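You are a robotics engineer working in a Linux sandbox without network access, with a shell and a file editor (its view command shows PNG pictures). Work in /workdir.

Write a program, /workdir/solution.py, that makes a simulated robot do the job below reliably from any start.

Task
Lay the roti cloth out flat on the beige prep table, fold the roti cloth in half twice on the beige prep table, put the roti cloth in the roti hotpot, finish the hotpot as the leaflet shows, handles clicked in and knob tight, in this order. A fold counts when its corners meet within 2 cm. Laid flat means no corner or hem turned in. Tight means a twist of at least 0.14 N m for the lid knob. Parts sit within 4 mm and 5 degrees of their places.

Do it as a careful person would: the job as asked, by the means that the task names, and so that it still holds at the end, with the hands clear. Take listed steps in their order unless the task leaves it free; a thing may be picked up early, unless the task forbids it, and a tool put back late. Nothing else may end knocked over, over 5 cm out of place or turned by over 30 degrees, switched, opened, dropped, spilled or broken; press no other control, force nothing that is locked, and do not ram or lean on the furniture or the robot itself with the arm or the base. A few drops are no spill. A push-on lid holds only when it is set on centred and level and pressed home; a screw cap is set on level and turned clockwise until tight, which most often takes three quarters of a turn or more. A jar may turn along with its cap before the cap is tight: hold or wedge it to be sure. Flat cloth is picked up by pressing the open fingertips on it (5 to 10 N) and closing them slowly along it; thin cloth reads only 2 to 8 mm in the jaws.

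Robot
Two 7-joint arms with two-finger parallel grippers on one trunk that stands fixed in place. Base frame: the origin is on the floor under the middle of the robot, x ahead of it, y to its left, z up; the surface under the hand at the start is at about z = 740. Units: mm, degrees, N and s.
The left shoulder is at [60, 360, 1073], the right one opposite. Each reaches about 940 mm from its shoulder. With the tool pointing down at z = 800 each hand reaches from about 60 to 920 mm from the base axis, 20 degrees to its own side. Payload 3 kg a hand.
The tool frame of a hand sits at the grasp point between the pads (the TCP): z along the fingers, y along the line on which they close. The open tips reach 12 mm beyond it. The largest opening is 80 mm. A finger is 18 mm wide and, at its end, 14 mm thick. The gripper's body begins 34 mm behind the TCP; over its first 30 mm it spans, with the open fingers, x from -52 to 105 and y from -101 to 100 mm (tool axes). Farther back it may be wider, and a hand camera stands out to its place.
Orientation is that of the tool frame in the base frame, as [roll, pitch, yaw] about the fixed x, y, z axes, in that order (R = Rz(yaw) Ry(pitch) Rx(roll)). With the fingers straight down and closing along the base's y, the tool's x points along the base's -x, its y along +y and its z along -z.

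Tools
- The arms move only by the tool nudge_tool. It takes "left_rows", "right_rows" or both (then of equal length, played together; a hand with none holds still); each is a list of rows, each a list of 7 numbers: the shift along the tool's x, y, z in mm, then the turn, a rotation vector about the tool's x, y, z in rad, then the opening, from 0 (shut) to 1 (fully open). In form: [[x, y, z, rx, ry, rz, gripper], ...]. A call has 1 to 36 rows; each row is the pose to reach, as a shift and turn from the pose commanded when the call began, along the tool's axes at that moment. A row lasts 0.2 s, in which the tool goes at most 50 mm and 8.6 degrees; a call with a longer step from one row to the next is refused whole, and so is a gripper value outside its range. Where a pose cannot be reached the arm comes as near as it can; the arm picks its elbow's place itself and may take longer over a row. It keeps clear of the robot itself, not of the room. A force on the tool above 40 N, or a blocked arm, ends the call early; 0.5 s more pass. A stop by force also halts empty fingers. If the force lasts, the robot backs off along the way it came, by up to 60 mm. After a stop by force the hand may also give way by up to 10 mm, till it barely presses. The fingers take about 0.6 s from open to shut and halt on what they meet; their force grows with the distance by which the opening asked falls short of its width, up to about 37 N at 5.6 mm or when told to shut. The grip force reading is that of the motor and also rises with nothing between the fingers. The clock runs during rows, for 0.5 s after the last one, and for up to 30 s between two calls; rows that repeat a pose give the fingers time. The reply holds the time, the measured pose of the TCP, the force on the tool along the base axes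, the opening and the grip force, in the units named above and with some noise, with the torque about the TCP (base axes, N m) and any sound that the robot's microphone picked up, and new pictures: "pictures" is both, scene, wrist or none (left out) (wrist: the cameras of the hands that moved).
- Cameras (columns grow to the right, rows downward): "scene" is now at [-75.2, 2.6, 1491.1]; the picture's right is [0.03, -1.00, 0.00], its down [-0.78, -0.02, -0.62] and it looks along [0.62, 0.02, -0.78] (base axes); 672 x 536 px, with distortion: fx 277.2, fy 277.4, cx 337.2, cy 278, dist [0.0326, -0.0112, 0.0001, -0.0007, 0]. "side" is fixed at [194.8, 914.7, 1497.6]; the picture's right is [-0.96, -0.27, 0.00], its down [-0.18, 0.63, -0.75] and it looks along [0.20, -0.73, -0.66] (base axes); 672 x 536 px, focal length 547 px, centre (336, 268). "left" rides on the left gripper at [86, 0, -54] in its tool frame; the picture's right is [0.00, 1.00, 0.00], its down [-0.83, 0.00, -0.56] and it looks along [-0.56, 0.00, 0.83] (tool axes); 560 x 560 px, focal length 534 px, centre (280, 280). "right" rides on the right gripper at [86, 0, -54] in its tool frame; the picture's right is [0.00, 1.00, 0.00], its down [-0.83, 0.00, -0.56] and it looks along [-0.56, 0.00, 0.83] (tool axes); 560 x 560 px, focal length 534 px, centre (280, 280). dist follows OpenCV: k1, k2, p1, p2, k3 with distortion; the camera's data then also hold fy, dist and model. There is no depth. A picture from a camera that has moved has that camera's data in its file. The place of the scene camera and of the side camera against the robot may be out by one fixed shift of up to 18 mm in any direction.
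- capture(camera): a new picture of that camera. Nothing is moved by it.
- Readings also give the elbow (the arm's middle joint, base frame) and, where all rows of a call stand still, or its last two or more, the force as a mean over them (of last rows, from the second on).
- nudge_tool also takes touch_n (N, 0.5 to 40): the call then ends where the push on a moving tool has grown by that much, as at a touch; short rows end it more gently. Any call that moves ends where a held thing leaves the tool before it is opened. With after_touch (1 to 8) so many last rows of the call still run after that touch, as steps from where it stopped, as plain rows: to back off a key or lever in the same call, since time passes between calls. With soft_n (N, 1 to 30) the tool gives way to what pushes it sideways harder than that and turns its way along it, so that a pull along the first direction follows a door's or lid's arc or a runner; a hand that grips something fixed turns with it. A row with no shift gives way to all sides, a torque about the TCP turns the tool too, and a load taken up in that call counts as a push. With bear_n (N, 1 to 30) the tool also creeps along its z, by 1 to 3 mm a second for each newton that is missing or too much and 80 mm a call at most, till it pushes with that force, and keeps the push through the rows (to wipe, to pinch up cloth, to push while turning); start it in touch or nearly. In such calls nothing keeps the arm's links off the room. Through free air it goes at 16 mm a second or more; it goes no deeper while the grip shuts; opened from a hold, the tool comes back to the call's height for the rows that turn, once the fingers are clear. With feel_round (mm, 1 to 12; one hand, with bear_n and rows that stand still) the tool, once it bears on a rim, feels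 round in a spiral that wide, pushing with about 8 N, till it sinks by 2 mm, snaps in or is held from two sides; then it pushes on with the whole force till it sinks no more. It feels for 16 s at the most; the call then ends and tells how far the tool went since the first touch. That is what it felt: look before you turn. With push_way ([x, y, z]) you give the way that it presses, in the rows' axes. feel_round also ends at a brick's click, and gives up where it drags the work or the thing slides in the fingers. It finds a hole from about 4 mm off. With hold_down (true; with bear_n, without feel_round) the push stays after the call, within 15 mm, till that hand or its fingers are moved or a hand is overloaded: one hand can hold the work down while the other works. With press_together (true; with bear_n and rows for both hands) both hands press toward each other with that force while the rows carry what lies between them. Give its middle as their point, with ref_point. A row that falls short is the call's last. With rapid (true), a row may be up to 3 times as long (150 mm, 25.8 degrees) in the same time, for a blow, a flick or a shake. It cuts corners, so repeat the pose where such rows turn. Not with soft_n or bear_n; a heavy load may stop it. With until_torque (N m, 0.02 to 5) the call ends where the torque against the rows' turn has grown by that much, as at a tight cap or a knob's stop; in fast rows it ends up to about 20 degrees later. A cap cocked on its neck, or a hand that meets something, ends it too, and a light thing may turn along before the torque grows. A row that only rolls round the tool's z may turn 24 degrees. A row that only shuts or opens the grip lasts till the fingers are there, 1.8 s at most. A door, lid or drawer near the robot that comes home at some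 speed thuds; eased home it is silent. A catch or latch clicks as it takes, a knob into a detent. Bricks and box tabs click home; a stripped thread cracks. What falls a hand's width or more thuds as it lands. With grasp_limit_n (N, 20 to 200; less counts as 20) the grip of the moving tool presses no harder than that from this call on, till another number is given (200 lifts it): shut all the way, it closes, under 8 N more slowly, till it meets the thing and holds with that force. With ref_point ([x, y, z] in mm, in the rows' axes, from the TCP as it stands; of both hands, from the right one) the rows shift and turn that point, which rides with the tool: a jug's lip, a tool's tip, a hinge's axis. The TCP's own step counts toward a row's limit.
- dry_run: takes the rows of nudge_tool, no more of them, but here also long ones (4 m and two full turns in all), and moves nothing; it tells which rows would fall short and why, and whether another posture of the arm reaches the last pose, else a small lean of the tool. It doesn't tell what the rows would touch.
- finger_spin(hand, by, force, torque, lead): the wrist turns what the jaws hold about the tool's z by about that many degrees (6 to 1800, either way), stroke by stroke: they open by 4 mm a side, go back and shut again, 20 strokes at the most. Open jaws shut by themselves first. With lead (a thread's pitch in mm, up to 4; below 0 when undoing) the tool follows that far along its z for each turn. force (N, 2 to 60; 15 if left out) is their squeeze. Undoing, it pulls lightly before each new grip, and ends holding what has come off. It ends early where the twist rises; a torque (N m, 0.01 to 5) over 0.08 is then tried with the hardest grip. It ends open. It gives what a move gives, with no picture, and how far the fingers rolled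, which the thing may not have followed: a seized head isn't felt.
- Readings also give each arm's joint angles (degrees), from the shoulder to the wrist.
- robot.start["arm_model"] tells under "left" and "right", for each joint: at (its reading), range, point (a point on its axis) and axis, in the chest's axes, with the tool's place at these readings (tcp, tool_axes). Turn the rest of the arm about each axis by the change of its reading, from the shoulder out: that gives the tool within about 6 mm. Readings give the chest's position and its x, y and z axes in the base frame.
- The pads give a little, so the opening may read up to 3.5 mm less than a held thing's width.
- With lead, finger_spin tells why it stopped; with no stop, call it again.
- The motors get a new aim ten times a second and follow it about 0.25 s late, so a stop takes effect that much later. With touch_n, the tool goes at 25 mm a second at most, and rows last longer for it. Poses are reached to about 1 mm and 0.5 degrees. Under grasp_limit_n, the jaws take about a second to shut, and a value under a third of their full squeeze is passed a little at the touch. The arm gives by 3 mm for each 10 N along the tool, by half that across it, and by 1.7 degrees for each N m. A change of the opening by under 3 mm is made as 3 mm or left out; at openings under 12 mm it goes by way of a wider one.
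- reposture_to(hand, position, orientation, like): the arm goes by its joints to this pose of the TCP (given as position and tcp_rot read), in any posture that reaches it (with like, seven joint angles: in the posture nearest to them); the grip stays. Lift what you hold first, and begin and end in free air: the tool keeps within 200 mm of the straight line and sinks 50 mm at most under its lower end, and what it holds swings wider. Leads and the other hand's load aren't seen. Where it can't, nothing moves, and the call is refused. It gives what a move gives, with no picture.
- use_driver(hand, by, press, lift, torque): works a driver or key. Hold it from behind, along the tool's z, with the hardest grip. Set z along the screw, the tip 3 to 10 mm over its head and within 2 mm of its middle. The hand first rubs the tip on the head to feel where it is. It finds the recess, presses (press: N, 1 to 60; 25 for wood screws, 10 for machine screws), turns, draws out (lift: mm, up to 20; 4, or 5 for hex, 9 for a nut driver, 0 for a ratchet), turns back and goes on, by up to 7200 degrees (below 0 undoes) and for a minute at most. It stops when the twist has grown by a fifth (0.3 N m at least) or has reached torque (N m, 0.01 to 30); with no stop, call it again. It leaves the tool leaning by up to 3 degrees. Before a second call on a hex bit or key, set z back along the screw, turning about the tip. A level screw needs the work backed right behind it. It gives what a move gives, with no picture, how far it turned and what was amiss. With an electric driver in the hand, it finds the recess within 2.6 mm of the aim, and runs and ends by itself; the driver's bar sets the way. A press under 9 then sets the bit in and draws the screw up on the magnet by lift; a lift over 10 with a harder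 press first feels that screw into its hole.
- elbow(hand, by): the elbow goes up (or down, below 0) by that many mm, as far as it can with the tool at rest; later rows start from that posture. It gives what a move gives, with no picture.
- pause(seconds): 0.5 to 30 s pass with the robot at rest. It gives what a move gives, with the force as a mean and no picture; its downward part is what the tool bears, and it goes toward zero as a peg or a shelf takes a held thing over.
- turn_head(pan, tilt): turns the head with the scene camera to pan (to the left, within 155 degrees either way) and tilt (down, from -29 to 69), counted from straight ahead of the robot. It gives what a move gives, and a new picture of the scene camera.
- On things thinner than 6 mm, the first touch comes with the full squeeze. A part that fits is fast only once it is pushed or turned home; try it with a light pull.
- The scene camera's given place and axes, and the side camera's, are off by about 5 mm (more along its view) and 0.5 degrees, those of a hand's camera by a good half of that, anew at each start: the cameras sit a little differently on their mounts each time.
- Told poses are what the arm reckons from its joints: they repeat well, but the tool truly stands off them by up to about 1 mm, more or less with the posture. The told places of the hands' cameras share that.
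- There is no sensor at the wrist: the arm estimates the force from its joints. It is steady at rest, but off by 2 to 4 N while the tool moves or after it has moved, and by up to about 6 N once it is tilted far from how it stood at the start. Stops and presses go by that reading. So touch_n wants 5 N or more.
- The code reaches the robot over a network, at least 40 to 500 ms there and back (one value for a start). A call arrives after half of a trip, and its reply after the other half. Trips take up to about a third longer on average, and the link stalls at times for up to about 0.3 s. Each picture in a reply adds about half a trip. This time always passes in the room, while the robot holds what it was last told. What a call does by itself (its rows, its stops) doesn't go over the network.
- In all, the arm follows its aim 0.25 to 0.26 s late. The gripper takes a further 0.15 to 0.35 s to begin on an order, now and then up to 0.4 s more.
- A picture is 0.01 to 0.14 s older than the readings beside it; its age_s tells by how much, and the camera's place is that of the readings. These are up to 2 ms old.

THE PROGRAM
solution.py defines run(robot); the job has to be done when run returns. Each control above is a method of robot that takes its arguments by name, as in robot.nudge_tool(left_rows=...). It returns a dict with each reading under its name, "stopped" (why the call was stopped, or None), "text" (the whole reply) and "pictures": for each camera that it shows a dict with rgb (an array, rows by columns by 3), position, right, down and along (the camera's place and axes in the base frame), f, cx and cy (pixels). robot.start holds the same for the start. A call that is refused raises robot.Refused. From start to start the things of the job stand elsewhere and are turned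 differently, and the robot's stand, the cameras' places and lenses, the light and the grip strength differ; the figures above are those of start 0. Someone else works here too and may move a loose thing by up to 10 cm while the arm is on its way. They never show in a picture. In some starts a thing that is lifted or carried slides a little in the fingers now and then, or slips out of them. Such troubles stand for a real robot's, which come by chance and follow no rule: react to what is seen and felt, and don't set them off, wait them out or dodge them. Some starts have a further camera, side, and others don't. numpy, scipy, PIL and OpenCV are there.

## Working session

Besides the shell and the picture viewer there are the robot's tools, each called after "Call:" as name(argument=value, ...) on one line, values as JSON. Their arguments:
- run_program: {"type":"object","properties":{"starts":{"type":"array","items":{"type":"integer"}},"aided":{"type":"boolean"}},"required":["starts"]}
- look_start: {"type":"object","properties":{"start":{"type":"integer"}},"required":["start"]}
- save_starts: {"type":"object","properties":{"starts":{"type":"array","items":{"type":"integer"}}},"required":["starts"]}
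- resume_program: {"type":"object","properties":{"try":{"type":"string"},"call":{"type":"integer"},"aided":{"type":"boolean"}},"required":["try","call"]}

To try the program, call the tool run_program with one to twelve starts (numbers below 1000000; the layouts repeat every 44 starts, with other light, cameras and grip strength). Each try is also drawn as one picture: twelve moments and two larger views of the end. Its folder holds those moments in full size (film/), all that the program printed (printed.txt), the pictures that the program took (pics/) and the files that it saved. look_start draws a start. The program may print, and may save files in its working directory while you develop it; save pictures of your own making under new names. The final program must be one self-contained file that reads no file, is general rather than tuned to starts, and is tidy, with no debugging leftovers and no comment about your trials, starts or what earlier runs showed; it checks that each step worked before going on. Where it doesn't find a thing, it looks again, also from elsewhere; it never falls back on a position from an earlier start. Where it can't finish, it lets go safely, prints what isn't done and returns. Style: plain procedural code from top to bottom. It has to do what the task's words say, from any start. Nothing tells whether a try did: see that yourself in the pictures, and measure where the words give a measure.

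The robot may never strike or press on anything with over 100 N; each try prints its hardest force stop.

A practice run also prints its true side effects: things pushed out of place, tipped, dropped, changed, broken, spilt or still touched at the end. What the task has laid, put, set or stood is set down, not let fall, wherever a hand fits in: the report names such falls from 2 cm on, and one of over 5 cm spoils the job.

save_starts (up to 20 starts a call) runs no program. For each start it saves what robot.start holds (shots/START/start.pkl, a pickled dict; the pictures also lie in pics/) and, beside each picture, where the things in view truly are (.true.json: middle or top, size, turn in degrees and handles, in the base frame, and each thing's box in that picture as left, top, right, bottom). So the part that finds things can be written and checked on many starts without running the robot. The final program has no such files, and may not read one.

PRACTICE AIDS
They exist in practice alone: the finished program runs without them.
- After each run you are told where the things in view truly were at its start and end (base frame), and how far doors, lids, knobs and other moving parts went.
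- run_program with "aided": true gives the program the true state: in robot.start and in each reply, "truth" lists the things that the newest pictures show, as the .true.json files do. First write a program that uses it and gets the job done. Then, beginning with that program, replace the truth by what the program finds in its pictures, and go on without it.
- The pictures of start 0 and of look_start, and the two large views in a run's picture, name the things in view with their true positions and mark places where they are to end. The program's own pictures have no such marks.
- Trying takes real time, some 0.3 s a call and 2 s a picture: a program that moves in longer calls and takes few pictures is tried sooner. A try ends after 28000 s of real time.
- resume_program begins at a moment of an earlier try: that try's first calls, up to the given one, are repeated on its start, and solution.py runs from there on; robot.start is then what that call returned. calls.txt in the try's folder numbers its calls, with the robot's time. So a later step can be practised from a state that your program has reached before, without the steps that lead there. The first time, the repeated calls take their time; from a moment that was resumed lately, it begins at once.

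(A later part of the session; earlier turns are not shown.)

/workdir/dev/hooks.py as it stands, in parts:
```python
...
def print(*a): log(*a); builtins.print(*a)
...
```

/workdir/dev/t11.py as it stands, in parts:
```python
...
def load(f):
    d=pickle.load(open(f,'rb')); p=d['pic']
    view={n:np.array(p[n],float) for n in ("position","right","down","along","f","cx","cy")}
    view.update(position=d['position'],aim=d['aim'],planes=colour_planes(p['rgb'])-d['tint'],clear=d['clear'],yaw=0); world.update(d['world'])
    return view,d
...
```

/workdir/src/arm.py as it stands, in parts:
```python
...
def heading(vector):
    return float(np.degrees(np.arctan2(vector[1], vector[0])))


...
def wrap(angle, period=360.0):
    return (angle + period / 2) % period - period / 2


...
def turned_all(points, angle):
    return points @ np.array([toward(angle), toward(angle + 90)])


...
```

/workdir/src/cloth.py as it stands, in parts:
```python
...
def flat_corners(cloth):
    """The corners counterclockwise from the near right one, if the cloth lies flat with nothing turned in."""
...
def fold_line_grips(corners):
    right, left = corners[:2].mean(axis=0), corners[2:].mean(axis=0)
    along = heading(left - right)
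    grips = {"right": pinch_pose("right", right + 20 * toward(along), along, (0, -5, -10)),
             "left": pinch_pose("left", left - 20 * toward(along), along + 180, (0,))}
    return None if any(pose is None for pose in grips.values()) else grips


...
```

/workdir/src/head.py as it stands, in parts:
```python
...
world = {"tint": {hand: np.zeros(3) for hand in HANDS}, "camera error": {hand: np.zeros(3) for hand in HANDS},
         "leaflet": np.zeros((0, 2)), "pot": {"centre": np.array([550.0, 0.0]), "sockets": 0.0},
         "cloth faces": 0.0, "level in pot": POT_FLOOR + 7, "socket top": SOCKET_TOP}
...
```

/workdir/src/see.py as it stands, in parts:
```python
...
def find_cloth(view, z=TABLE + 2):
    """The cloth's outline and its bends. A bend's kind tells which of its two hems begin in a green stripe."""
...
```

```bash
cd /workdir; cat src/see.py
```

```text
# ---------------------------------------------------------------- pictures

def colour_planes(rgb):
    """Log green over red, log blue over green and log brightness."""
    logs = np.log(cv2.GaussianBlur(rgb.astype(np.float32), (0, 0), 0.9) + 4)
    return np.dstack([logs[..., 1] - logs[..., 0], logs[..., 2] - logs[..., 1], logs.mean(axis=2)])


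def table_tint(planes):
    """The commonest colour of the brighter half of a picture."""
    bright = planes[planes[..., 2] > np.median(planes[..., 2])]
    counts = np.histogram2d(bright[:, 0], bright[:, 1], bins=120, range=[[-0.3, 0.3]] * 2)[0]
    peak = np.unravel_index(cv2.GaussianBlur(counts, (0, 0), 2).argmax(), counts.shape)
    return np.array([peak[0] * 0.005 - 0.2975, peak[1] * 0.005 - 0.2975, 0.0])


def plan_of(view, z):
    """The picture laid onto the level z, one pixel a millimetre, columns along x and rows along y."""
    origin = view["position"][:2] + view["along"][:2] * (z - view["position"][2]) / view["along"][2] - PLAN / 2
    x, y = np.meshgrid(origin[0] + np.arange(PLAN), origin[1] + np.arange(PLAN))
    rays = np.dstack([x, y, np.full_like(x, z)]) - view["position"]
    column = (view["cx"] - 0.5 + view["f"] * (rays @ view["right"]) / (rays @ view["along"])).astype(np.float32)
    row = (view["cy"] - 0.5 + view["f"] * (rays @ view["down"]) / (rays @ view["along"])).astype(np.float32)
    green, blue, light = cv2.split(cv2.remap(view["planes"], column, row, cv2.INTER_LINEAR))
    seen = cv2.remap(view["clear"], column, row, cv2.INTER_NEAREST) > 0
    return {"origin": origin, "x": x, "y": y, "green": green, "blue": blue, "light": light, "seen": seen}


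def sample(image, plan, points):
    at = np.asarray(points) - plan["origin"]
    return ndimage.map_coordinates(np.asarray(image, np.float32), [at[..., 1], at[..., 0]], order=1)


def disc(radius):
    return cv2.getStructuringElement(cv2.MORPH_ELLIPSE, (2 * radius + 1, 2 * radius + 1))


def grown(mask, radius):
    change = cv2.dilate if radius > 0 else cv2.erode
    return change(mask.astype(np.uint8), disc(abs(radius))) > 0


def largest(mask):
    labels, count = ndimage.label(mask)
    return labels == 1 + np.bincount(labels.ravel())[1:].argmax() if count else mask


def outline_of(mask, plan):
    contour = max(cv2.findContours(mask.astype(np.uint8), cv2.RETR_EXTERNAL, cv2.CHAIN_APPROX_NONE)[0], key=len)
    points = contour[:, 0] + plan["origin"]
    lengths = np.concatenate([[0], np.cumsum(np.linalg.norm(np.diff(points, axis=0), axis=1))])
    steps = np.arange(0, lengths[-1], 1.0)
    even = np.column_stack([np.interp(steps, lengths, column) for column in points.T])
    return ndimage.gaussian_filter1d(even[::-1], 1.5, axis=0, mode="wrap")


def bare_table(plan):
    return plan["seen"] & (np.abs(plan["green"] + plan["blue"]) < 0.045) & (np.abs(plan["green"]) < 0.04)


def redness(plan, full=0.3):
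    return (plan["seen"] * (plan["blue"] > -0.1) * np.clip(-plan["green"] / full, 0, 1)).astype(np.float32)


# ---------------------------------------------------------------- finding the things

def find_table_corner(view):
    """Where the table's front edge meets its left edge."""
    plan = plan_of(view, TABLE)
    smooth = ndimage.gaussian_gradient_magnitude(plan["light"], 1.5) < 0.035
    table = ndimage.binary_fill_holes(grown(largest(grown(bare_table(plan) & smooth, -3)), 5))
    corner, light, seen = [], np.exp(plan["light"]), grown(plan["seen"], -12)
    for axis, way in ((0, lambda image: image), (1, lambda image: image.T[:, ::-1])):
        first = way(table).argmax(axis=1)
        lines = np.flatnonzero(way(table).any(axis=1) & way(seen)[np.arange(PLAN), first])
        if len(lines) < 60:
            return None
        edge = int(np.median(first[lines]))
        lines = lines[np.abs(first[lines] - edge) < 5]
        if len(lines) < 50:
            return None
        rises = np.diff(np.median(way(light)[lines, edge - 7:edge + 8], axis=0)).clip(0) ** 2
        edge += rises @ (np.arange(14) - 6.5) / rises.sum()
        corner.append(plan["origin"][axis] + (PLAN - 1 - edge if axis else edge))
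    return {"centre": np.array(corner)}


def ring_kernel(inner, outer):
    radius = np.hypot(*np.mgrid[-150:151, -150:151])
    ring = ((radius >= inner) & (radius <= outer)).astype(np.float32)
    return ring / ring.sum()


def fit_circle(plan, image, centre, radii):
    """The circle along the steepest rise of the image outward, and the share of rays that agree with it."""
    ways = np.array([toward(angle) for angle in range(0, 360, 3)])
    steps = np.arange(radii[0], radii[1], 0.25)
    rays = centre + steps[None, :, None] * ways[:, None]
    rises = ndimage.gaussian_filter1d(sample(image, plan, rays), 3, axis=1, order=1)
    good = (sample(plan["seen"], plan, rays).min(axis=1) > 0.99) & (rises.max(axis=1) > 0.3 * np.median(rises.max(axis=1)))
    points = rays[np.arange(len(ways)), rises.argmax(axis=1)][good]
    if len(points) < 30:
        return centre, 0.0, 0.0
    fit = optimize.least_squares(lambda c: np.linalg.norm(points - c[:2], axis=1) - c[2],
                                 [*centre, np.median(np.linalg.norm(points - centre, axis=1))], loss="cauchy", f_scale=0.6)
    return fit.x[:2], fit.x[2], (np.abs(fit.fun) < 1.5).sum() / len(ways)


def best_match(plan, image, kernel):
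    _, score, _, at = cv2.minMaxLoc(cv2.filter2D(image, -1, kernel, borderType=cv2.BORDER_CONSTANT))
    return score, plan["origin"] + at


def find_pot(view):
    """The middle of the open pot's rim and the heading of its sockets."""
    plan = plan_of(view, POT_RIM)
    score, centre = best_match(plan, redness(plan), ring_kernel(127, 132) - ring_kernel(105, 122))
    centre, radius, share = fit_circle(plan, -plan["green"], centre, (117, 134))
    if score < 0.2 or share < 0.25 or abs(radius - STEEL_RADIUS) > 5:
        return None
    plan = plan_of(view, SOCKET_TOP)
    angles = np.arange(0, 180, 0.25)
    block = np.array([[side * r, t] for side in (-1, 1) for r in (152, 156, 158.5) for t in range(-32, 33, 2)])
    beside = np.array([[side * r, t] for side in (-1, 1) for r in (152, 156, 158.5) for t in (-40, -38, -36, 36, 38, 40)])
    red = cv2.GaussianBlur(redness(plan, 0.4), (0, 0), 1.0)
    inside, outside = (sample(red, plan, centre + np.array([turned_all(part, a) for a in angles])).mean(axis=1)
                       for part in (block, beside))
    return {"centre": centre, "sockets": angles[(inside - 0.5 * outside).argmax()], "radius": radius}


def find_lid(view):
    """The middle of the lid's cream ring and, from the ring's size in the picture, the top of the lid's stud."""
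    for level in np.linspace(STUD_TOP, SEATED_STUD_TOP, 4) - RING_BELOW_STUD:
        plan = plan_of(view, level)
        score, centre = best_match(plan, redness(plan), ring_kernel(20, 128))
        centre, radius, share = fit_circle(plan, plan["green"], centre, (96, 119))
        if score > 0.4 and share > 0.35 and abs(radius - RING_RADIUS) < 4:
            camera, scale = view["position"], RING_RADIUS / radius
            return {"centre": camera[:2] + scale * (centre - camera[:2]), "top": camera[2] + scale * (level - camera[2]) + RING_BELOW_STUD}
    return None


def wood(plan):
    return plan["seen"] & (plan["green"] < -0.08) & (plan["blue"] < -0.17)


def find_tray(view):
    plan = plan_of(view, TABLE + 8)
    tray = largest(grown(grown(wood(plan), -2), 4))
    return {"centre": plan["origin"] + cv2.minAreaRect(cv2.findNonZero(tray.astype(np.uint8)))[0]} if tray.sum() > 4000 else None


def cream_patches(view, height):
    """Boxes round the cream patches above each of many levels of brightness, taken as tops of parts of this height."""
    plan = plan_of(view, TABLE + height)
    cream = plan["seen"] & (np.hypot(plan["green"], plan["blue"] + 0.025) < 0.07)
    in_tray = cv2.blur(wood(plan).astype(np.float32), (61, 61)) > 0.3
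    camera, patches = view["position"], []
    for level in np.arange(plan["light"].max() - 2, plan["light"].max(), 0.03):
        mask = grown(grown(cream & (plan["light"] > level), -1), 1).astype(np.uint8)
        for contour in cv2.findContours(mask, cv2.RETR_LIST, cv2.CHAIN_APPROX_SIMPLE)[0]:
            area, (at, size, angle) = -cv2.contourArea(contour, True), cv2.minAreaRect(contour)
            if 400 < area < 1500:
                centre = plan["origin"] + at
                in_pot = np.linalg.norm(centre - world["pot"]["centre"]) < POT_RADIUS
                top = height + (world["level in pot"] if in_pot else TABLE + 5 * in_tray[int(at[1]), int(at[0])])
                scale = (camera[2] - top) / (camera[2] - TABLE - height)
                patches.append({"centre": camera[:2] + scale * (centre - camera[:2]), "top": top, "fill": area / np.prod(size),
                                "length": scale * max(size), "width": scale * min(size), "heading": angle + 90 * (size[0] < size[1])})
    return patches


def nearest_part(view, patches):
    """Of the patches that keep their shape over several levels of brightness, the one nearest to the view's aim."""
    for patch in sorted(patches, key=lambda patch: np.linalg.norm(patch["centre"] - view["aim"])):
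        same = [other for other in patches if np.linalg.norm(other["centre"] - patch["centre"]) < 6]
        if len(same) > 2:
            return {"centre": np.mean([other["centre"] for other in same], axis=0), "top": patch["top"],
                    "heading": patch["heading"] + np.mean([wrap(other["heading"] - patch["heading"], 180) for other in same])}
    return None


def find_handle(view):
    """A handle that stands upright and is not yet in a socket."""
    sockets = world["pot"]["centre"] + SOCKET_RADIUS * np.outer([1, -1], toward(world["pot"]["sockets"]))
    return nearest_part(view, [patch for patch in cream_patches(view, HANDLE_HEIGHT)
                               if 61 < patch["length"] < 72 and patch["width"] < 17 and patch["fill"] > 0.8
                               and cdist([patch["centre"]], sockets).min() > 20])


def find_knob(view):
    knob = nearest_part(view, [patch for patch in cream_patches(view, KNOB_HEIGHT)
                               if 25 < patch["width"] and patch["length"] < min(38, patch["width"] + 5) and 0.7 < patch["fill"] < 0.86])
    if knob is not None:
        plan = plan_of(view, knob["top"])
        centre, _, share = fit_circle(plan, -plan["light"], knob["centre"], (12, 22))
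        knob["centre"] = centre if share > 0.6 else knob["centre"]
    return knob


def leaflet_foot(view):
    """Points along the near edge of what stands behind the cloth and the pot."""
    plan = plan_of(view, TABLE)
    cloth = cloth_mask(plan)[0]
    from_pot = np.hypot(plan["x"] - world["pot"]["centre"][0], plan["y"] - world["pot"]["centre"][1])
    other = plan["seen"] & ~bare_table(plan) & (from_pot > 205)
    if cloth is not None:
        other &= ~grown(cloth, 4)
    other = grown(grown(other & (plan["x"] > world["pot"]["centre"][0] + POT_RADIUS), -4), 4)
    lines = np.flatnonzero(other.any(axis=1))[::8]
    return plan["origin"] + np.column_stack([other.argmax(axis=1)[lines], lines])


def cloth_mask(plan):
    shade = cv2.GaussianBlur(plan["green"] - plan["blue"], (0, 0), 1.0)
    cool = cv2.GaussianBlur(plan["green"] + plan["blue"], (0, 0), 1.2)
    dark = grown(grown(plan["seen"] & (plan["green"] > 0.3) & (shade > 0.4), -1), 1)
    dark &= largest(grown(dark, 25))
    if dark.sum() < 400:
        return None, None
    bright = plan["seen"] & (plan["light"] - np.median(plan["light"][dark]) > 0.3)
    tinted = (shade > 0.045) & (plan["green"] > 0.05) & (cool > 0.06) & (bright | (plan["seen"] & (shade > 0.2)))
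    tinted = dark | (grown(grown(tinted, -2), 2) & grown(dark, 34))
    on_table = ((plan["x"] > world["front"]) & (plan["y"] < world["left edge"])
                & (np.hypot(plan["x"] - world["pot"]["centre"][0], plan["y"] - world["pot"]["centre"][1]) > POT_RADIUS + 10))
    white = (cool > 0.043) & (shade > -0.07) & bright & on_table & grown(tinted, 19)
    mask = ndimage.binary_fill_holes(largest(grown(grown(tinted | white, 1), -4)))
    return grown(mask, 3), tinted


def corner_at(plan, mask, levels, outline, index):
    """A bend of the outline, with a fit that tells how well its shape and checks match a corner of the cloth."""
    hems, anchors, bows = [], [], []
    for sign in (1, -1):
        points = outline[(index + sign * np.arange(6, 32)) % len(outline)]
        hems.append(unit(points[-6:].mean(axis=0) - points[:6].mean(axis=0)))
        anchors.append(points.mean(axis=0))
        bows.append(np.std(points @ turned(hems[-1], 90)))
    best = {"fit": 0.0, "tip": outline[index], "out": heading(-hems[0] - hems[1]), "kind": None}
    if not 50 < wrap(heading(hems[1]) - heading(hems[0])) < 120:
        return best
    tip = anchors[0] + hems[0] * np.linalg.solve(np.column_stack([hems[0], -hems[1]]), anchors[1] - anchors[0])[0]
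    blunt = np.linalg.norm(outline - tip, axis=1).min()
    flaws = 0.04 * max(blunt - 3.5, 0) + 0.15 * max(max(bows) - 0.7, 0)
    cells = np.array([k + part for k in range(3) for part in (0.22, 0.5, 0.78)])
    u, v = np.meshgrid(cells, cells, indexing="ij")
    for short_u, short_v in itertools.product((1.03, 0.95, 0.87), repeat=2):
        points = tip + CHECK * (short_u * u[..., None] * hems[0] + short_v * v[..., None] * hems[1])
        seen, inside = sample(levels, plan, points), sample(mask, plan, points)
        for odd_u, odd_v in itertools.product((0, 1), repeat=2):
            wanted = (u.astype(int) + odd_u) % 2 + (v.astype(int) + odd_v) % 2
            agree = inside * (np.abs(seen - wanted) < 0.5)
            fit = 0.7 * agree[:6, :6].mean() + 0.3 * agree.mean() - flaws
            if fit > best["fit"]:
                best.update(fit=fit, tip=tip, kind=(odd_u, odd_v), blunt=blunt)
    return best


def find_cloth(view, z=TABLE + 2):
    """The cloth's outline and its bends. A bend's kind tells which of its two hems begin in a green stripe."""
    plan = plan_of(view, z)
    mask, tinted = cloth_mask(plan)
    if mask is None:
        return None
    outline = outline_of(mask, plan)
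    ahead, behind = np.roll(outline, -18, axis=0) - outline, outline - np.roll(outline, 18, axis=0)
    bend = wrap(np.degrees(np.arctan2(ahead[:, 1], ahead[:, 0]) - np.arctan2(behind[:, 1], behind[:, 0])))
    bend = ndimage.gaussian_filter1d(bend, 2, mode="wrap")
    peaks = np.flatnonzero((bend > 40) & (bend == ndimage.maximum_filter1d(bend, 41, mode="wrap")))
    levels = np.interp(plan["green"] - plan["blue"], [-0.025, 0.08, 0.2, 0.55], [0, 1, 1.2, 2])
    return {"plan": plan, "mask": mask, "tinted": tinted, "levels": levels, "outline": outline, "area": mask.sum() / SIDE ** 2,
            "even": evenness(plan, mask, levels),
            "centre": np.array([plan["x"][mask].mean(), plan["y"][mask].mean()]),
            "whole": not (grown(mask, 4) & ~plan["seen"]).any(),
            "bends": [corner_at(plan, mask, levels, outline, index) for index in peaks]}


def box_of(cloth):
    """The smallest rectangle round the green of a folded cloth. It faces the way of the side that has the corners,
    and the ends of its middle line are taken level with the ends of that side."""
    middle, size, angle = cv2.minAreaRect(cv2.findNonZero((cloth["tinted"] & cloth["mask"]).astype(np.uint8)))
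    quarters = round((world["cloth faces"] - angle) / 90)
    centre, faces = cloth["plan"]["origin"] + middle, angle + 90 * quarters
    across, along = turned_all(cloth["outline"] - centre, -faces).T
    ends = [np.median(along[(np.abs(across - 0.28 * min(size)) < 19) & (side * along > 0)]) for side in (-1, 1)]
    return {"centre": centre, "faces": faces, "width": size[quarters % 2], "length": size[1 - quarters % 2],
            "ends": centre + np.outer(ends, toward(faces + 90))}


def lies_true(cloth, columns):
    """Whether the cloth is folded to so many columns of eight checks, with its top layer even from edge to edge."""
    box, (u, v) = box_of(cloth), np.meshgrid(np.arange(columns), np.arange(8))
    cells, wrong = CHECK * np.dstack([u - u.mean(), v - v.mean()]), []
    for shift in itertools.product(range(-6, 7, 2), repeat=2):
        seen = sample(cloth["levels"], cloth["plan"], box["centre"] + turned_all(cells + shift, box["faces"] + 90))
        wrong += [(np.abs(seen - (u + odd_u) % 2 - (v + odd_v) % 2) > 0.5).sum() for odd_u, odd_v in itertools.product((0, 1), repeat=2)]
    return min(wrong) < 4 and abs(box["length"] - columns * CHECK) < 13 and abs(box["width"] - 8 * CHECK) < 12


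def evenness(plan, mask, levels):
    """How truly the checks around each point keep their size and their right angle: about 1 where the cloth is smooth."""
    def around(image):
        return cv2.GaussianBlur((image * mask)[::4, ::4].astype(np.float32), (0, 0), 4.5)

    waves = []
    for angle in range(0, 180, 10):
        phase = np.pi / CHECK * (plan["x"] * toward(angle)[0] + plan["y"] * toward(angle)[1])
        waves.append(np.hypot(*(around((levels - 1) * part(phase)) for part in (np.cos, np.sin))))
    even = np.pi * np.minimum(waves[:9], waves[9:]).max(axis=0) / np.maximum(around(mask), 0.6)
    return cv2.resize(even, (PLAN, PLAN)) * mask


def best_square(cloth):
    """The middle and the heading of the full-sized square that runs along the most of the cloth's outline."""
    squares = []
    for angle in np.arange(0, 90, 1.5):
        points = turned_all(cloth["outline"], -angle)
        low, high = np.percentile(points, [2, 98], axis=0)
        for middle in itertools.product(*zip(low + SIDE / 2 - 1, high - SIDE / 2 + 1)):
            off = np.abs(points - middle).max(axis=1) - SIDE / 2
            squares.append((np.exp(-(off / 4) ** 2).sum(), turned(middle, angle), angle))
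    return max(squares, key=lambda square: square[0])[1:]
```

```bash
cd /workdir; cat src/pot.py src/main.py; cat dev/b.sh dev/r.py dev/hooks.py
```

```text
# ---------------------------------------------------------------- finishing the hotpot

def holds_part(name):
    return grip["right"] == 0 and gap_of("right") > GRIPS[name]["width"] / 2


def feel_down(robot, pose):
    """Lower the right hand toward a pose till it touches something, and give the height at which it ends."""
    move(robot, {"right": [pose]}, step=8, touch_n=9)
    return pose_of("right")[2]


def press_down(robot, force, **options):
    """Press what the right hand holds straight down, and give the height at which the hand ends."""
    play(robot, {"right": [pose_of("right")] * 10}, bear_n=force, **options)
    return pose_of("right")[2]


def let_part_go(robot, name):
    set_gap(robot, "right", GRIPS[name]["gap"])
    rise(robot, ["right"], 70)


def wrist_yaw(place, yaw):
    """Of the two yaws that give the same grip, the one that leaves the right wrist more room."""
    middle = middle_yaw("right", place)
    return middle + wrap(yaw - middle, 180)


def take(robot, name, likely):
    """Find a part and grip it from above with the right hand. Gives the pose in which it was gripped."""
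    finder = {"handle": find_handle, "lid": find_lid, "knob": find_knob}[name]
    for _ in range(4):
        part = locate(robot, "right", name, finder, likely, STUD_TOP)
        likely = part["centre"]
        yaws = {"handle": [part.get("heading")], "lid": [middle_yaw("right", likely)], "knob": [0, 30, -30, 60, -60, 90]}[name]
        poses = [make_pose("right", likely, part["top"] - GRIPS[name]["below top"], wrist_yaw(likely, yaw) + half)
                 for yaw in yaws for half in (0, 180)]
        pose = next((pose for pose in poses if has_room("right", pose)), poses[0])
        if move(robot, {"right": [at_least(pose, 890), shifted(pose, z=24)]}, gap=GRIPS[name]["gap"]) and feel_down(robot, pose) < pose[2] + 3:
            if abs(set_gap(robot, "right", 0) - GRIPS[name]["width"]) < 2.5:
                return pose_of("right")
        let_part_go(robot, name)
    raise GiveUp(f"the {name} can't be gripped")


def carry(robot, name, to):
    """Lift the held part clear of the things and take it level to above a pose. Tells whether it is still held."""
    start, level = pose_of("right"), GRIPS[name]["carried at"]
    return (move(robot, {"right": [at_least(start, level)]}, step=15)
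            and move(robot, {"right": [at_least(to, level)]}, step=25, hold=1) and holds_part(name))


def fit_part(robot, name, likely, goal, seat):
    """Take a part to its goal and seat it. If it slips out or doesn't go in, find it anew and try again."""
    for _ in range(5):
        pose = goal(robot)
        home = take(robot, name, likely)
        if carry(robot, name, pose) and seat(robot, pose) and holds_part(name):
            return let_part_go(robot, name)
        if holds_part(name) and carry(robot, name, home):
            feel_down(robot, shifted(home, z=-2))
        likely = pose_of("right")[:2]
        let_part_go(robot, name)
    raise GiveUp(f"the {name} doesn't go in")


def check_right_camera(robot):
    beside_pot = world["pot"]["centre"] + [-40, -290]
    measure_tint(robot, "right", beside_pot)
    world["tray"] = locate(robot, "right", "handle tray", find_tray, beside_pot, STUD_TOP, within=60)["centre"]
    knob = locate(robot, "right", "knob", find_knob, world["tray"] - [60, 0], STUD_TOP, within=30)
    world["knob"] = calibrate(robot, "right", find_knob, knob["centre"], STUD_TOP)


def handle_goal(robot, side):
    pot = locate_pot(robot, "right")
    socket = side + wrap(pot["sockets"] - side, 180)
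    place = pot["centre"] + SOCKET_RADIUS * toward(socket)
    return make_pose("right", place, FITTED_HANDLE_TOP - 7, wrist_yaw(place, socket + 90))


def seat_handle(robot, pose):
    if not -6 < feel_down(robot, shifted(pose, z=-10)) - pose[2] < 23:
        return False
    for force in (24, 30):
        if "snap" not in now["text"] and press_down(robot, force) > pose[2] + 6.5 and "snap" not in now["text"]:
            rise(robot, ["right"], 6)
            press_down(robot, force, feel_round=3)
    return "snap" in now["text"] or abs(pose_of("right")[2] - pose[2]) < 6.5


def fit_handles(robot):
    check_right_camera(robot)
    far_side = 90 + wrap(world["pot"]["sockets"] - 90, 180)
    for side in (far_side, far_side + 180):
        fit_part(robot, "handle", world["tray"] + [20, 0], lambda robot: handle_goal(robot, side), seat_handle)
    world["socket top"] = FITTED_HANDLE_TOP


def lid_goal(robot):
    centre = locate_pot(robot, "right")["centre"]
    return make_pose("right", centre, SEATED_STUD_TOP + 3, middle_yaw("right", centre))


def seat_lid(robot, pose):
    if not -6 < feel_down(robot, shifted(pose, z=-10)) - pose[2] < 22:
        return False
    if press_down(robot, 8) > pose[2] + 2.5:
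        press_down(robot, 10, feel_round=4)
    return True


def fit_lid(robot):
    fit_part(robot, "lid", world["tray"] + [30, -280], lid_goal, seat_lid)
    world["level in pot"] = SEATED_STUD_TOP - RING_BELOW_STUD + 3
    for _ in range(3):
        lid = locate(robot, "right", "lid", find_lid, world["pot"]["centre"], SEATED_STUD_TOP - RING_BELOW_STUD)
        if lid["top"] < SEATED_STUD_TOP + 3 and np.linalg.norm(lid["centre"] - world["pot"]["centre"]) < 5:
            return
        pose = take(robot, "lid", lid["centre"])
        pose = make_pose("right", world["pot"]["centre"], SEATED_STUD_TOP + 3, pose[3])
        if carry(robot, "lid", pose):
            seat_lid(robot, pose)
        let_part_go(robot, "lid")
    raise GiveUp("the lid doesn't sit in the pot")


def knob_goal(robot):
    centre = locate(robot, "right", "lid", find_lid, world["pot"]["centre"], SEATED_STUD_TOP - RING_BELOW_STUD)["centre"]
    return make_pose("right", centre, SET_KNOB_TOP - GRIPS["knob"]["below top"], middle_yaw("right", centre))


def regrip_knob(robot, pose):
    """Open the fingers, turn the hand back to a pose over the knob and shut them again."""
    set_gap(robot, "right", 50)
    start, above = shifted(pose_of("right"), z=7), shifted(pose, z=7)
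    play(robot, {"right": np.linspace(start, above, int(abs(above[3] - start[3]) / 20) + 3)})
    move(robot, {"right": [pose]}, step=8)
    return abs(set_gap(robot, "right", 0) - GRIPS["knob"]["width"]) < 2.5


def twist(robot, by, step, **options):
    """Turn the right hand clockwise, bearing down so that lid and pot hold still, and give the torque that it feels."""
    start = pose_of("right")
    angles = np.concatenate([np.linspace(0, by, int(by / step) + 2)[1:], [by] * 3])
    play(robot, {"right": [shifted(start, yaw=-angle) for angle in angles]}, bear_n=17, **options)
    return now["right_torque"][2]


def felt_twist(robot):
    """The mean torque over a few short turns, as a single reading is coarse."""
    return np.mean([twist(robot, 6, 4) for _ in range(4)])


def screw_knob(robot, pose):
    """Set the knob on the stud and turn it until the twist has risen well over that of the loose knob."""
    if not -5 < feel_down(robot, shifted(pose, z=-9)) - pose[2] < 22:
        return False
    if press_down(robot, 8) > pose[2] + 1.5:
        press_down(robot, 8, feel_round=3)
    loose = []
    for _ in range(10):
        if not regrip_knob(robot, shifted(pose, z=-1.5, yaw=135)):
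            set_gap(robot, "right", GRIPS["knob"]["gap"])
            return False
        loose = loose or [felt_twist(robot)]
        twist(robot, 230, 23, until_torque=0.3)
        torque = felt_twist(robot)
        if torque > np.median(loose) + 0.27:
            return True
        loose.append(torque)
    let_part_go(robot, "knob")
    raise GiveUp("the knob doesn't come tight")


def fit_knob(robot):
    fit_part(robot, "knob", world["knob"], knob_goal, screw_knob)


# ---------------------------------------------------------------- the job

def survey(robot):
    """Find the table's edges, the pot, the cloth and the leaflet with the left hand's camera."""
    park(robot, "right")
    measure_tint(robot, "left", [560, 420])
    corner = locate(robot, "left", "table's corner", find_table_corner, [400, 600], TABLE, within=150)["centre"]
    world["front"], world["left edge"] = calibrate(robot, "left", find_table_corner, corner + [60, -60], TABLE)
    world["cloth"] = locate_pot(robot, "left")["centre"] + [40, 220]
    world["leaflet"] = leaflet_foot(look(robot, "left", np.array([world["front"] + 320, world["cloth"][1]]), TABLE))


def let_go(robot):
    """Set down what the hands hold, open them and take them clear."""
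    for hand in HANDS:
        if grip[hand] == 0 and gap_of(hand) > 0.8:
            move(robot, {hand: [shifted(pose_of(hand), z=TABLE + 20 - pose_of(hand)[2])]}, step=15, touch_n=8)
        set_gap(robot, hand, 60)
        park(robot, hand)


def run(robot):
    now.update(robot.start)
    grip.update({hand: 80 for hand in HANDS})
    steps = [("look the table over", survey), ("spread the cloth, fold it twice and put it in the hotpot", fold_and_stow),
             ("click the handles in", fit_handles), ("put the lid on", fit_lid), ("screw the knob tight", fit_knob)]
    for index, (_, step) in enumerate(steps):
        try:
            step(robot)
        except (GiveUp, robot.Refused) as reason:
            print(f"Stopped: {reason}. Not done: {', '.join(name for name, _ in steps[index:])}.")
            let_go(robot)
            return
    park(robot, "right")
    print("The cloth lies folded in the hotpot, and the hotpot is finished.")
cd /workdir; cat src/head.py src/arm.py src/see.py src/cloth.py src/pot.py src/main.py > solution.py
if [ -n "$1" ]; then cat dev/hooks.py >> solution.py; [ -n "$2" ] && cat dev/$2.py >> solution.py; echo "def run(robot): $1" >> solution.py; fi
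python3 -c "import ast;ast.parse(open('solution.py').read())"; python3 -m pyflakes solution.py 2>/dev/null | grep -v redefinition; wc -l solution.py
# usage: r.py BODY OVERRIDES run_start:view ... : builds a solution that resumes from these saved views
import sys,glob,pickle,subprocess,re
body,x=sys.argv[1],sys.argv[2]; saved={}
for spec in sys.argv[3:]:
    run,n=spec.split(':'); d=pickle.load(open(glob.glob(f'/workdir/runs/{run}/{int(n):03d}_*.pkl')[0],'rb'))
    t=[float(l.split()[1]) for l in open(f'/workdir/runs/{run}/calls.txt') if l.split()[0]==str(d['call'])][0]
    w=d['world']; w['cloth']=d['aim']
    saved[t]=(pickle.dumps(w),d['call']); print(run,'call',d['call'],'t',t)
subprocess.run(['sh','/workdir/dev/b.sh',f"dev(robot, {body}, *SAVED[min(SAVED, key=lambda t: abs(t - robot.start['time_s']))])",x if x!='-' else ''])
open('/workdir/solution.py','a').write(f'SAVED = {saved!r}\n')


# ======== DEV HOOKS
import pickle, builtins, functools, time, traceback
_n = [0]; _depth = [0]; _R = [None]
def log(*a):
    with open('log.txt', 'a') as f: builtins.print(f"{now.get('time_s', 0):6.0f}" + ' ' * (1 + _depth[0]), *a, file=f)
def brief(v):
    if isinstance(v, (bool, np.bool_)) or v is None or isinstance(v, str): return str(v)
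    if isinstance(v, (int, float, np.number)): return f'{float(v):.1f}'.rstrip('0').rstrip('.') if v else '0'
    if isinstance(v, dict): return '{' + ' '.join(f'{k}:{brief(x)}' for k, x in v.items() if k not in ('plan', 'mask', 'tinted', 'levels', 'outline', 'bends', 'even')) + '}'
    if isinstance(v, (list, tuple, np.ndarray)): return '[' + ','.join(brief(x) for x in v) + ']' if len(v) < 9 else '..'
    return '_'
def tru(name): return [t for t in now.get('truth') or [] if t['name'] == name and 'centre' in t]
def _trace(name, args=True):
    f = globals()[name]
    @functools.wraps(f)
    def g(*a, **k):
        log(name, *(brief(x) for x in a[1:] if args), f'(call {_R[0].n})'); _depth[0] += 1
        try: r = f(*a, **k)
        finally: _depth[0] -= 1
        if r is not None: log(' ->', brief(r), 'gaps', now['left_finger_gap'], now['right_finger_gap'])
        return r
    globals()[name] = g
for _f in ('pinch', 'scoop', 'calibrate', 'take', 'press_down', 'feel_down', 'carry', 'push_over_edge'): _trace(_f)
for _f in ('shake_out', 'fold_once', 'fold_again', 'stow', 'fold_is_true', 'square_up', 'let_cloth_go', 'spread', 'fit_handles', 'fit_lid', 'fit_knob'): _trace(_f, False)
_slide = slide
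def slide(robot, stations, gap):
    r = _slide(robot, stations, gap)
    log('slide', brief(stations[0][[0, 1, 3]].round()), brief(stations[-1][[0, 1, 3]].round()), 'gap', round(gap), r, '' if np.linalg.norm(pose_of('left')[:2] - stations[-1][:2]) < 5 else 'OFF ' + brief(pose_of('left')))
    return r
_glance = glance
def glance(robot, hand, aim):
    v = _glance(robot, hand, aim); _n[0] += 1
    pic = dict(now['pictures'][hand]); name = traceback.extract_stack()[-4].name
    pickle.dump({'pic': pic, 'truth': now.get('truth'), 'tint': world['tint'][hand].copy(), 'position': v['position'], 'clear': v['clear'], 'aim': aim, 'world': dict(world), 'call': _R[0].n},
                open(f'{_n[0]:03d}_{name}.pkl', 'wb'))
    return v
_locate = locate
def locate(robot, hand, name, *a, **k):
    r = _locate(robot, hand, name, *a, **k)
    key = {'hotpot': 'roti hotpot', 'handle': 'hotpot handle', 'lid': 'hotpot lid', 'knob': 'lid knob'}.get(name, name); T = tru(key)
    if name == 'roti cloth':
        t = T[0] if T else None
        log(f'#{_n[0]} cloth a={r["area"]:.2f}', brief(r['centre'].round()), ' '.join(f"{'WPD'[sum(b['kind'])]}{b['fit']*100:.0f}" for b in r['bends'] if b['fit'] > .5), 'box', brief([box_of(r)[k] for k in ('length', 'width', 'faces')]),
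            t and (brief(t['own_corners']), t['lies_open'], t['top_z']), f'(call {_R[0].n})')
    else:
        T = sorted(T, key=lambda t: np.linalg.norm(r['centre'] - t['centre'][:2]))
        log(f'#{_n[0]}', name, brief(r), T and ('err', brief(r['centre'] - T[0]['centre'][:2]), T[0]['yaw']))
    return r
_move = move
def move(robot, paths, *a, **k):
    r = _move(robot, paths, *a, **k)
    if not r and not now['stopped']: log('MOVE SHORT', {h: (brief(pose_of(h)), brief(p[-1]), brief(now[h + '_joint angles'])) for h, p in paths.items()})
    return r
class Spy:
    def __init__(s, robot, n): s.r = robot; s.n = n; s.start = robot.start; s.Refused = robot.Refused
    def __getattr__(s, name):
        def call(**k):
            r = getattr(s.r, name)(**k); s.n += 1
            if name == 'reposture_to': log('reposture', k['hand'], brief(now[k['hand'] + '_joint angles']), brief(r[k['hand'] + '_joint angles']))
            odd = [l[:170] for l in r['text'].split('\n') if l.startswith(('heard', 'stopped')) and 'as much as was asked' not in l or 'left the' in l]
            if odd: log('!!', *odd, f'(call {s.n})')
            return r
        return call
def print(*a): log(*a); builtins.print(*a)
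_run = run
def dev(robot, body=None, saved=None, n=0):
    robot = _R[0] = Spy(robot, n)
    try:
        if body is None: return _run(robot)
        now.update(robot.start); grip.update({h: 0 if gap_of(h) < 12 else min(gap_of(h), 80) for h in HANDS})
        if saved: world.update(pickle.loads(saved))
        body(robot)
    except GiveUp as e: print('GiveUp', e)
    except Exception: log(traceback.format_exc()); raise
    finally: log('END cpu', round(time.process_time()), brief(world.get('camera error')))
```

```bash
cd /workdir; tail -32 runs/079_start18/log.txt; cat dev/t11.py; cat dev/x3.py | head -60
```

```text
   243    #29 cloth a=0.98 [462,544] P100 W100 P100 D100 box [276.7,274,33.9] ('[[422,355,741],[273,586,741],[492,733,741],[645,513,741]]', 0.99, 752.0) (call 98)
   243    diag 3.5
   243    -> [[422.4,356.2],[646.5,514],[494.1,730.7],[275.8,587.1]] gaps 80.1 80.1
   243   square_up (call 98)
   243    -> False gaps 80.1 80.1
   243   -> False gaps 80.1 80.1
   243  fold_once (call 98)
   243   spread (call 98)
   245    #30 cloth a=0.98 [462,544] P100 W100 P100 D100 box [277.1,274,34] ('[[422,355,741],[273,586,741],[492,733,741],[645,513,741]]', 0.99, 752.0) (call 100)
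   245    diag 4.2
   245    -> [[422.5,356.1],[646.1,513.4],[494.2,730.6],[276.2,586.7]] gaps 80.1 80.1
   245   square_up (call 100)
   245    -> False gaps 80.1 80.1
   245   -> False gaps 80.1 80.1
   245  fold_once (call 100)
   245   spread (call 100)
   246    #31 cloth a=0.97 [462,545] P100 W100 P100 D100 box [276.8,274,34] ('[[422,355,741],[273,586,741],[492,733,741],[645,513,741]]', 0.99, 752.0) (call 102)
   246    diag 3.7
   246    -> [[422.9,356.5],[646.6,513.5],[494.2,730.9],[276.4,587.3]] gaps 80.1 80.1
   246   square_up (call 102)
   246    -> False gaps 80.1 80.1
   246   -> False gaps 80.1 80.1
   246  fold_once (call 102)
   246   spread (call 102)
   248    #32 cloth a=0.98 [462,545] P100 W100 P100 D100 box [276.8,273.9,34] ('[[422,355,741],[273,586,741],[492,733,741],[645,513,741]]', 0.99, 752.0) (call 104)
   248    diag 4
   248    -> [[422.5,356.3],[646.2,513.7],[494,731.1],[276,587.2]] gaps 80.1 80.1
   248   square_up (call 104)
   248    -> False gaps 80.1 80.1
   248   -> False gaps 80.1 80.1
   248  GiveUp the folds don't come out true
   248  END cpu 17 {left:[3.9,-0.5,9.1] right:[0,0,0]}
import sys; sys.path.insert(0,'/workdir/dev')
import pickle,glob,re
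src=''.join(open(f'/workdir/src/{n}.py').read() for n in ('head','arm','see','cloth','pot')); exec(src)
def load(f):
    d=pickle.load(open(f,'rb')); p=d['pic']
    view={n:np.array(p[n],float) for n in ("position","right","down","along","f","cx","cy")}
    view.update(position=d['position'],aim=d['aim'],planes=colour_planes(p['rgb'])-d['tint'],clear=d['clear'],yaw=0); world.update(d['world'])
    return view,d
def things(d,name): return [t for t in d['truth'] or [] if t['name']==name and 'centre' in t]
_find_pot = find_pot
def find_pot(view):
    r = _find_pot(view)
    if view['position'][2] < 1100: log('potglance', brief(r), brief(world['pot']))
    return r
_over = over_cloth
def over_cloth(robot):
    r = _over(robot)
    if not r: log('!! NOT OVER CLOTH')
    return r
def cloth_only(robot):
    now.update(robot.start); grip.update({h: 80 for h in HANDS}); survey(robot); fold_and_stow(robot); log('finished')
def cloth_test(robot):
    fold_and_stow(robot); log('finished')
def unfold_test(robot):
    cloth = view_cloth(robot, TABLE + 6); t = tru('roti cloth')[0]; c = np.array(t['own_corners'])
    way = heading(c[c[:, 2].argmax(), :2] - cloth['centre'])
    shake_out(robot, cloth, way); spread(robot); log('finished')
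def fold_only(robot):
    now.update(robot.start); grip.update({h: 80 for h in HANDS}); survey(robot); log('RESULT', fold_once(robot) and fold_again(robot)); log('finished')
_flat = flat_corners
def flat_corners(cloth):
    r = _flat(cloth)
    if r is not None: log('diag', brief(np.subtract(*np.linalg.norm(r[2:] - r[:2], axis=1))))
    return r
```

```bash
cd /workdir; cat runs/079_start20/log.txt | cut -c1-220; cat dev/seq.py
```

```text
    11  #2 table's corner {centre:[393,667.5]} []
    11  calibrate left _ [453,607.5] 740 (call 5)
    22   -> [396.6,667.4] gaps 80.0 80.0
    29  #6 hotpot {centre:[620.5,-55.7] sockets:21.5 radius:126.4} ('err', '[0.5,-1.7]', 111.0)
    31  fold_once (call 15)
    31   spread (call 15)
    33    #8 cloth a=0.26 [594,147] W95 P55 box [101.8,249.6,-13.8] ('[[505,175,741],[591,188,741],[735,135,741],[645,172,750]]', 0.26, 791.0) (call 17)
    48    slide [654,144,-90] [597,512,-90] gap 28 True 
    51    #10 cloth a=0.28 [543,474] P53 W96 P87 box [138.2,230.5,32] ('[[491,374,741],[497,507,741],[678,508,741],[585,541,751]]', 0.3, 794.0) (call 25)
    75    slide [611,494,10] [605,319,-90] gap 28 True 
    78    #12 cloth a=0.44 [613,442] W94 P100 D100 P94 W67 box [158.8,330.7,-83.7] ('[[612,602,741],[707,521,741],[616,259,741],[658,340,745]]', 0.45, 771.0) (call 34)
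    98    slide [590,443,-180] [596,298,-90] gap 80 True 
   103    #15 cloth a=0.44 [596,323] W68 W93 P100 D100 P94 box [159.9,326.3,6.5] ('[[439,320,741],[520,419,741],[779,328,741],[704,367,744]]', 0.45, 768.0) (call 45)
   127    slide [586,365,-89] [606,305,90] gap 80 True 
   138    #18 cloth a=0.52 [587,355] P100 D100 P93 P65 W99 P81 box [166.4,323.6,167.1] ('[[755,336,741],[664,242,741],[420,365,741],[487,307,745]]', 0.53, 767.0) (call 56)
   165    slide [602,390,76] [590,291,-90] gap 80 True 
   171    #21 cloth a=0.53 [598,325] P63 W99 P88 P100 D100 P88 box [164.7,325.3,0.5] ('[[428,305,741],[496,421,741],[762,362,741],[680,403,744]]', 0.54, 760.0) (call 68)
   194    slide [591,370,-89] [603,302,90] gap 80 True 
   205    #24 cloth a=0.55 [594,358] P100 D100 D75 P64 W100 P93 box [187.3,317.5,192.2] ('[[749,409,741],[702,271,741],[431,315,741],[514,272,744]]', 0.56, 773.0) (call 79)
   205    shake_out (call 79)
   205     pinch {left:[473.7,325.7,755,30,0,0]} (call 79)
   222      -> True gaps 2.0 80.0
   234     let_cloth_go (call 84)
   244    #25 cloth a=0.36 [620,466] D81 box [298.5,143.9,185] ('[[624,607,741],[622,458,741],[566,303,741],[705,456,744]]', 0.36, 789.0) (call 90)
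   264    slide [622,499,-178] [564,321,-90] gap 80 True 
   269    #28 cloth a=0.40 [596,325] P100 D84 D57 box [309.6,172.6,274.7] ('[[447,323,741],[603,320,741],[769,270,741],[603,436,743]]', 0.41, 782.0) (call 101)
   293    slide [591,377,-87] [598,309,90] gap 52 True 
   301    #30 cloth a=0.43 [612,378] W65 P100 box [314.2,202.3,426.9] ('[[803,394,744],[594,369,741],[508,519,755],[570,267,743]]', 0.45, 767.0) (call 110)
   327    slide [630,403,69] [589,317,-90] gap 80 True 
   333    #33 cloth a=0.46 [598,345] W76 P100 box [327.4,197.6,273.1] ('[[425,254,743],[607,438,740],[761,278,756],[579,465,741]]', 0.48, 763.0) (call 121)
   357    slide [590,413,-84] [598,304,90] gap 52 True 
   367    #36 cloth a=0.47 [601,374] W79 P100 box [319.5,208.9,443.6] ('[[784,444,745],[578,283,741],[460,469,762],[598,249,742]]', 0.49, 763.0) (call 132)
   367    shake_out (call 132)
   367     pinch {left:[491.6,448.1,755,-40,0,0]} (call 132)
   385      -> True gaps 2.8 80.0
   396     let_cloth_go (call 137)
   408    #38 cloth a=0.31 [617,458] D75 box [105.7,338.5,441.1] ('[[585,628,744],[574,519,743],[591,282,751],[617,448,741]]', 0.33, 781.0) (call 145)
   430    slide [625,476,0] [615,309,-90] gap 80 True 
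   436    #41 cloth a=0.31 [598,317]  box [107.3,328,352.6] ('[[765,357,745],[656,365,743],[434,348,742],[585,314,741]]', 0.33, 775.0) (call 156)
   449    slide [696,321,-60] [596,512,-60] gap 52 True 
   452    #43 cloth a=0.29 [520,468]  box [115.8,335.3,392.5] ('[[663,562,744],[518,547,744],[381,349,738],[506,462,741]]', 0.31, 782.0) (call 164)
   474    slide [532,488,-51] [575,311,90] gap 80 True 
   484    #46 cloth a=0.30 [596,316] P68 box [118.1,339.7,529.9] ('[[423,319,744],[548,261,745],[781,314,741],[613,315,741]]', 0.33, 778.0) (call 175)
   499    slide [516,328,0] [597,512,0] gap 28 True 
   505    #48 cloth a=0.28 [648,452]  box [115.4,315.6,498.4] ('[[504,509,745],[602,438,742],[741,301,741],[666,453,741]]', 0.31, 777.0) (call 183)
   505    shake_out (call 183)
   505     pinch {left:[729.7,341.1,755,-40,0,0]} (call 183)
   518      -> True gaps 2.4 80.0
   530     let_cloth_go (call 188)
   541    #49 cloth a=0.29 [577,450] P67 box [270.4,124.3,537.6] ('[[552,535,741],[634,530,741],[627,299,741],[609,532,753]]', 0.29, 775.0) (call 194)
   560    slide [557,436,-178] [609,301,-90] gap 80 True 
   563    reposture left [61.4,-36.3,-57.3,137,-68.6,54.7,-103.6] [-11.9,-18.5,6.5,141.5,-29.8,30,-127.1]
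   568    #52 cloth a=0.29 [594,322] P92 P69 box [282.8,125.5,634.8] ('[[496,305,741],[524,389,741],[760,339,741],[519,374,750]]', 0.3, 766.0) (call 206)
   586    slide [666,310,90] [598,512,90] gap 80 True 
   593    #54 cloth a=0.30 [526,515] P60 P68 P60 box [291.5,131,643] ('[[433,473,741],[445,576,741],[696,540,742],[445,563,750]]', 0.32, 771.0) (call 215)
   615    slide [527,536,-86] [593,298,90] gap 80 True 
   625    #57 cloth a=0.32 [596,317] P63 P90 P64 box [297.3,130.9,816] ('[[703,349,741],[671,248,741],[416,317,748],[673,261,748]]', 0.33, 771.0) (call 226)
   643    slide [521,327,90] [597,512,90] gap 80 True 
   652    #59 cloth a=0.31 [670,497] P64 P92 P53 W70 box [295.3,128.4,811.2] ('[[776,512,741],[738,424,741],[491,507,754],[741,437,748]]', 0.33, 769.0) (call 236)
   652    shake_out (call 236)
   652     pinch {left:[762.8,479.1,755,-10,0,0]} (call 236)
   669      -> True gaps 3.2 80.0
   681     let_cloth_go (call 241)
   691    #60 cloth a=0.23 [564,409] W54 W67 W78 box [195.8,120,739.9] ('[[648,359,743],[492,436,741],[516,483,743],[505,459,747]]', 0.24, 781.0) (call 247)
   715    slide [580,442,25] [620,294,-90] gap 28 True 
   721    #63 cloth a=0.24 [594,323] P64 P76 box [125,197.4,705.4] ('[[518,293,741],[655,373,750],[703,383,761],[670,357,747]]', 0.25, 771.0) (call 258)
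   749    slide [626,288,87] [563,354,-90] gap 52 True 
   755    #66 cloth a=0.24 [597,325] P63 P73 box [203.2,123.2,447.1] ('[[672,379,742],[542,268,749],[495,255,761],[527,282,750]]', 0.25, 770.0) (call 270)
   779    slide [572,346,-83] [618,300,90] gap 52 True 
   790    #69 cloth a=0.24 [599,326] P80 P69 P77 box [202.5,127.2,616.9] ('[[519,300,741],[662,374,750],[709,388,757],[675,359,756]]', 0.26, 770.0) (call 282)
   818    slide [591,346,83] [607,302,-90] gap 80 True 
   823    #72 cloth a=0.24 [595,315] P77 P66 P67 box [125.7,209.5,527.2] ('[[681,351,743],[539,265,750],[494,250,760],[525,277,753]]', 0.25, 767.0) (call 294)
   823    shake_out (call 294)
   823     pinch {left:[535.2,277.5,755,-0,0,0]} (call 294)
   840      -> True gaps 2.4 80.0
   853     let_cloth_go (call 299)
   865    #74 cloth a=0.17 [610,372] D79 P76 P99 W60 box [126.1,135.1,473.4] ('[[691,354,741],[590,329,755],[547,313,741],[584,330,756]]', 0.18, 779.0) (call 307)
   889    slide [627,390,21] [607,293,-90] gap 52 True 
   895    #77 cloth a=0.17 [597,308] P93 P99 D70 box [115,136,360] ('[[549,248,741],[566,348,757],[565,392,745],[565,357,763]]', 0.19, 768.0) (call 318)
   908    slide [613,302,-60] [596,512,-60] gap 80 True 
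   912    reposture left [-68.2,-34.5,55.4,143.3,17,29.1,-156.5] [-22.9,-20.1,10.5,142.4,-29.4,32,-123.3]
   914    #79 cloth a=0.18 [581,519] P90 P100 D65 box [123.9,137.2,349.2] ('[[528,459,741],[546,559,755],[546,604,748],[547,566,764]]', 0.18, 768.0) (call 327)
   941    slide [598,537,84] [581,310,-90] gap 52 True 
   941  GiveUp the cloth won't lie flat
   941  END cpu 45 {left:[-1.1,-2.3,-3.6] right:[0,0,0]}
# usage: seq.py RUN COLS HALF SCALE [pattern] [starts...] : cloth views of a batch, one row a start
exec(open('/workdir/dev/ts.py').read().split("if __name__")[0])
import re
run,cols,half,s=sys.argv[1],int(sys.argv[2]),int(sys.argv[3]),float(sys.argv[4]); ims=[]
for spec in sys.argv[5:] or [d.split('start')[1] for d in sorted(glob.glob(f'/workdir/runs/{run}_start*'))]:
    st,_,rng=spec.partition(':'); d=(glob.glob(f"/workdir/runs/{run}_start{st}") or glob.glob(f"/workdir/runs/{st}") or glob.glob(f"/workdir/runs/{st}_start*"))[0]
    ns=[int(n) for n in re.findall(r'#(\d+) cloth',open(d+'/log.txt').read())]
    if rng: ns=eval(f'ns[{rng}]') if ':' in rng else [int(n) for n in rng.split(',')]
    row=[]
    for n in ns:
        f=glob.glob(f'{d}/{n:03d}_*.pkl')[0]; dd,v=load(f); t=tr(dd,'roti cloth')
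        row.append(draw(v,find_cloth(v),f'{st}#{n}',t[0] if t else None,half,s,marks=dd['world']['leaflet']))
    while len(row)%cols and not rng: row.append(np.zeros_like(row[0]))
    ims+=row
grid(ims,cols)
```

```bash
cd /workdir; cat > dev/t25.py <<'E'
exec(open('/workdir/dev/t11.py').read())
v,d=load(glob.glob('/workdir/runs/079_start18/032_*.pkl')[0])
cloth=find_cloth(v); corners=flat_corners(cloth); print(corners, {k:world[k] for k in ('front','left edge','pot')}); print(world['leaflet'].round())
centre, turn = corners.mean(axis=0), wrap(90 - heading(corners[2:].sum(axis=0) - corners[:2].sum(axis=0)))
for y in range(340,470,10):
    row=''
    for x in range(145,260,12):
        to=np.array([world["front"] + x, world["pot"]["centre"][1] + y]); moved = to + turned_all(corners - centre, turn)
        row+=''.join('x' if fold_line_grips(moved + margin) else '.' for margin in ((5, 5), (0, -8)))+' '
    print(y,row)
E
python3 dev/t25.py
```

```text
[[422.46761393 356.31892597]
 [646.24457213 513.72665564]
 [494.02320478 731.06900117]
 [275.98751813 587.17893341]] {'front': np.float64(245.26345504715235), 'left edge': np.float64(770.7467924762061), 'pot': {'centre': array([474.47666497,  42.19278517]), 'sockets': np.float64(42.75), 'radius': np.float64(129.90176976963835)}}
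[[716.  72.]
 [713.  80.]
 [713.  88.]
 [713.  96.]
 [714. 104.]
 [714. 112.]
 [714. 120.]
 [715. 128.]
 [715. 136.]
 [715. 144.]
 [716. 152.]
 [716. 160.]
 [716. 168.]
 [717. 176.]
 [717. 184.]
 [717. 192.]
 [726. 200.]
 [724. 208.]
 [724. 216.]
 [719. 224.]
 [720. 232.]
 [725. 240.]
 [720. 248.]
 [724. 256.]
 [721. 264.]
 [721. 272.]
 [727. 280.]
 [724. 288.]
 [722. 296.]
 [723. 304.]
 [725. 312.]
 [723. 320.]
 [730. 328.]
 [725. 336.]
 [734. 344.]
 [783. 352.]]
340 .. .. .. .. .. .. .. .. .. .. 
350 x. .. .. .. .. .. .. .. .. .. 
360 xx x. x. x. .. .. x. x. .. .. 
370 xx xx xx x. x. x. x. x. x. x. 
380 xx xx xx xx xx xx xx xx xx .. 
390 xx xx xx xx xx xx xx xx .x .x 
400 xx xx xx xx xx xx xx .x .x .. 
410 xx xx xx xx xx xx .x .x .. .. 
420 xx xx xx xx .x .x .. .. .. .. 
430 xx xx xx .x .x .. .. .. .. .. 
440 xx .x .x .. .. .. .. .. .. .. 
450 .x .x .. .. .. .. .. .. .. .. 
460 .. .. .. .. .. .. .. .. .. .. 
```

```bash
cd /workdir; python3 dev/seq.py x 4 200 1.0 079_start20:8,10,12,15,18,21,24,25,28,30,33,36
```

```text
(no output)
```

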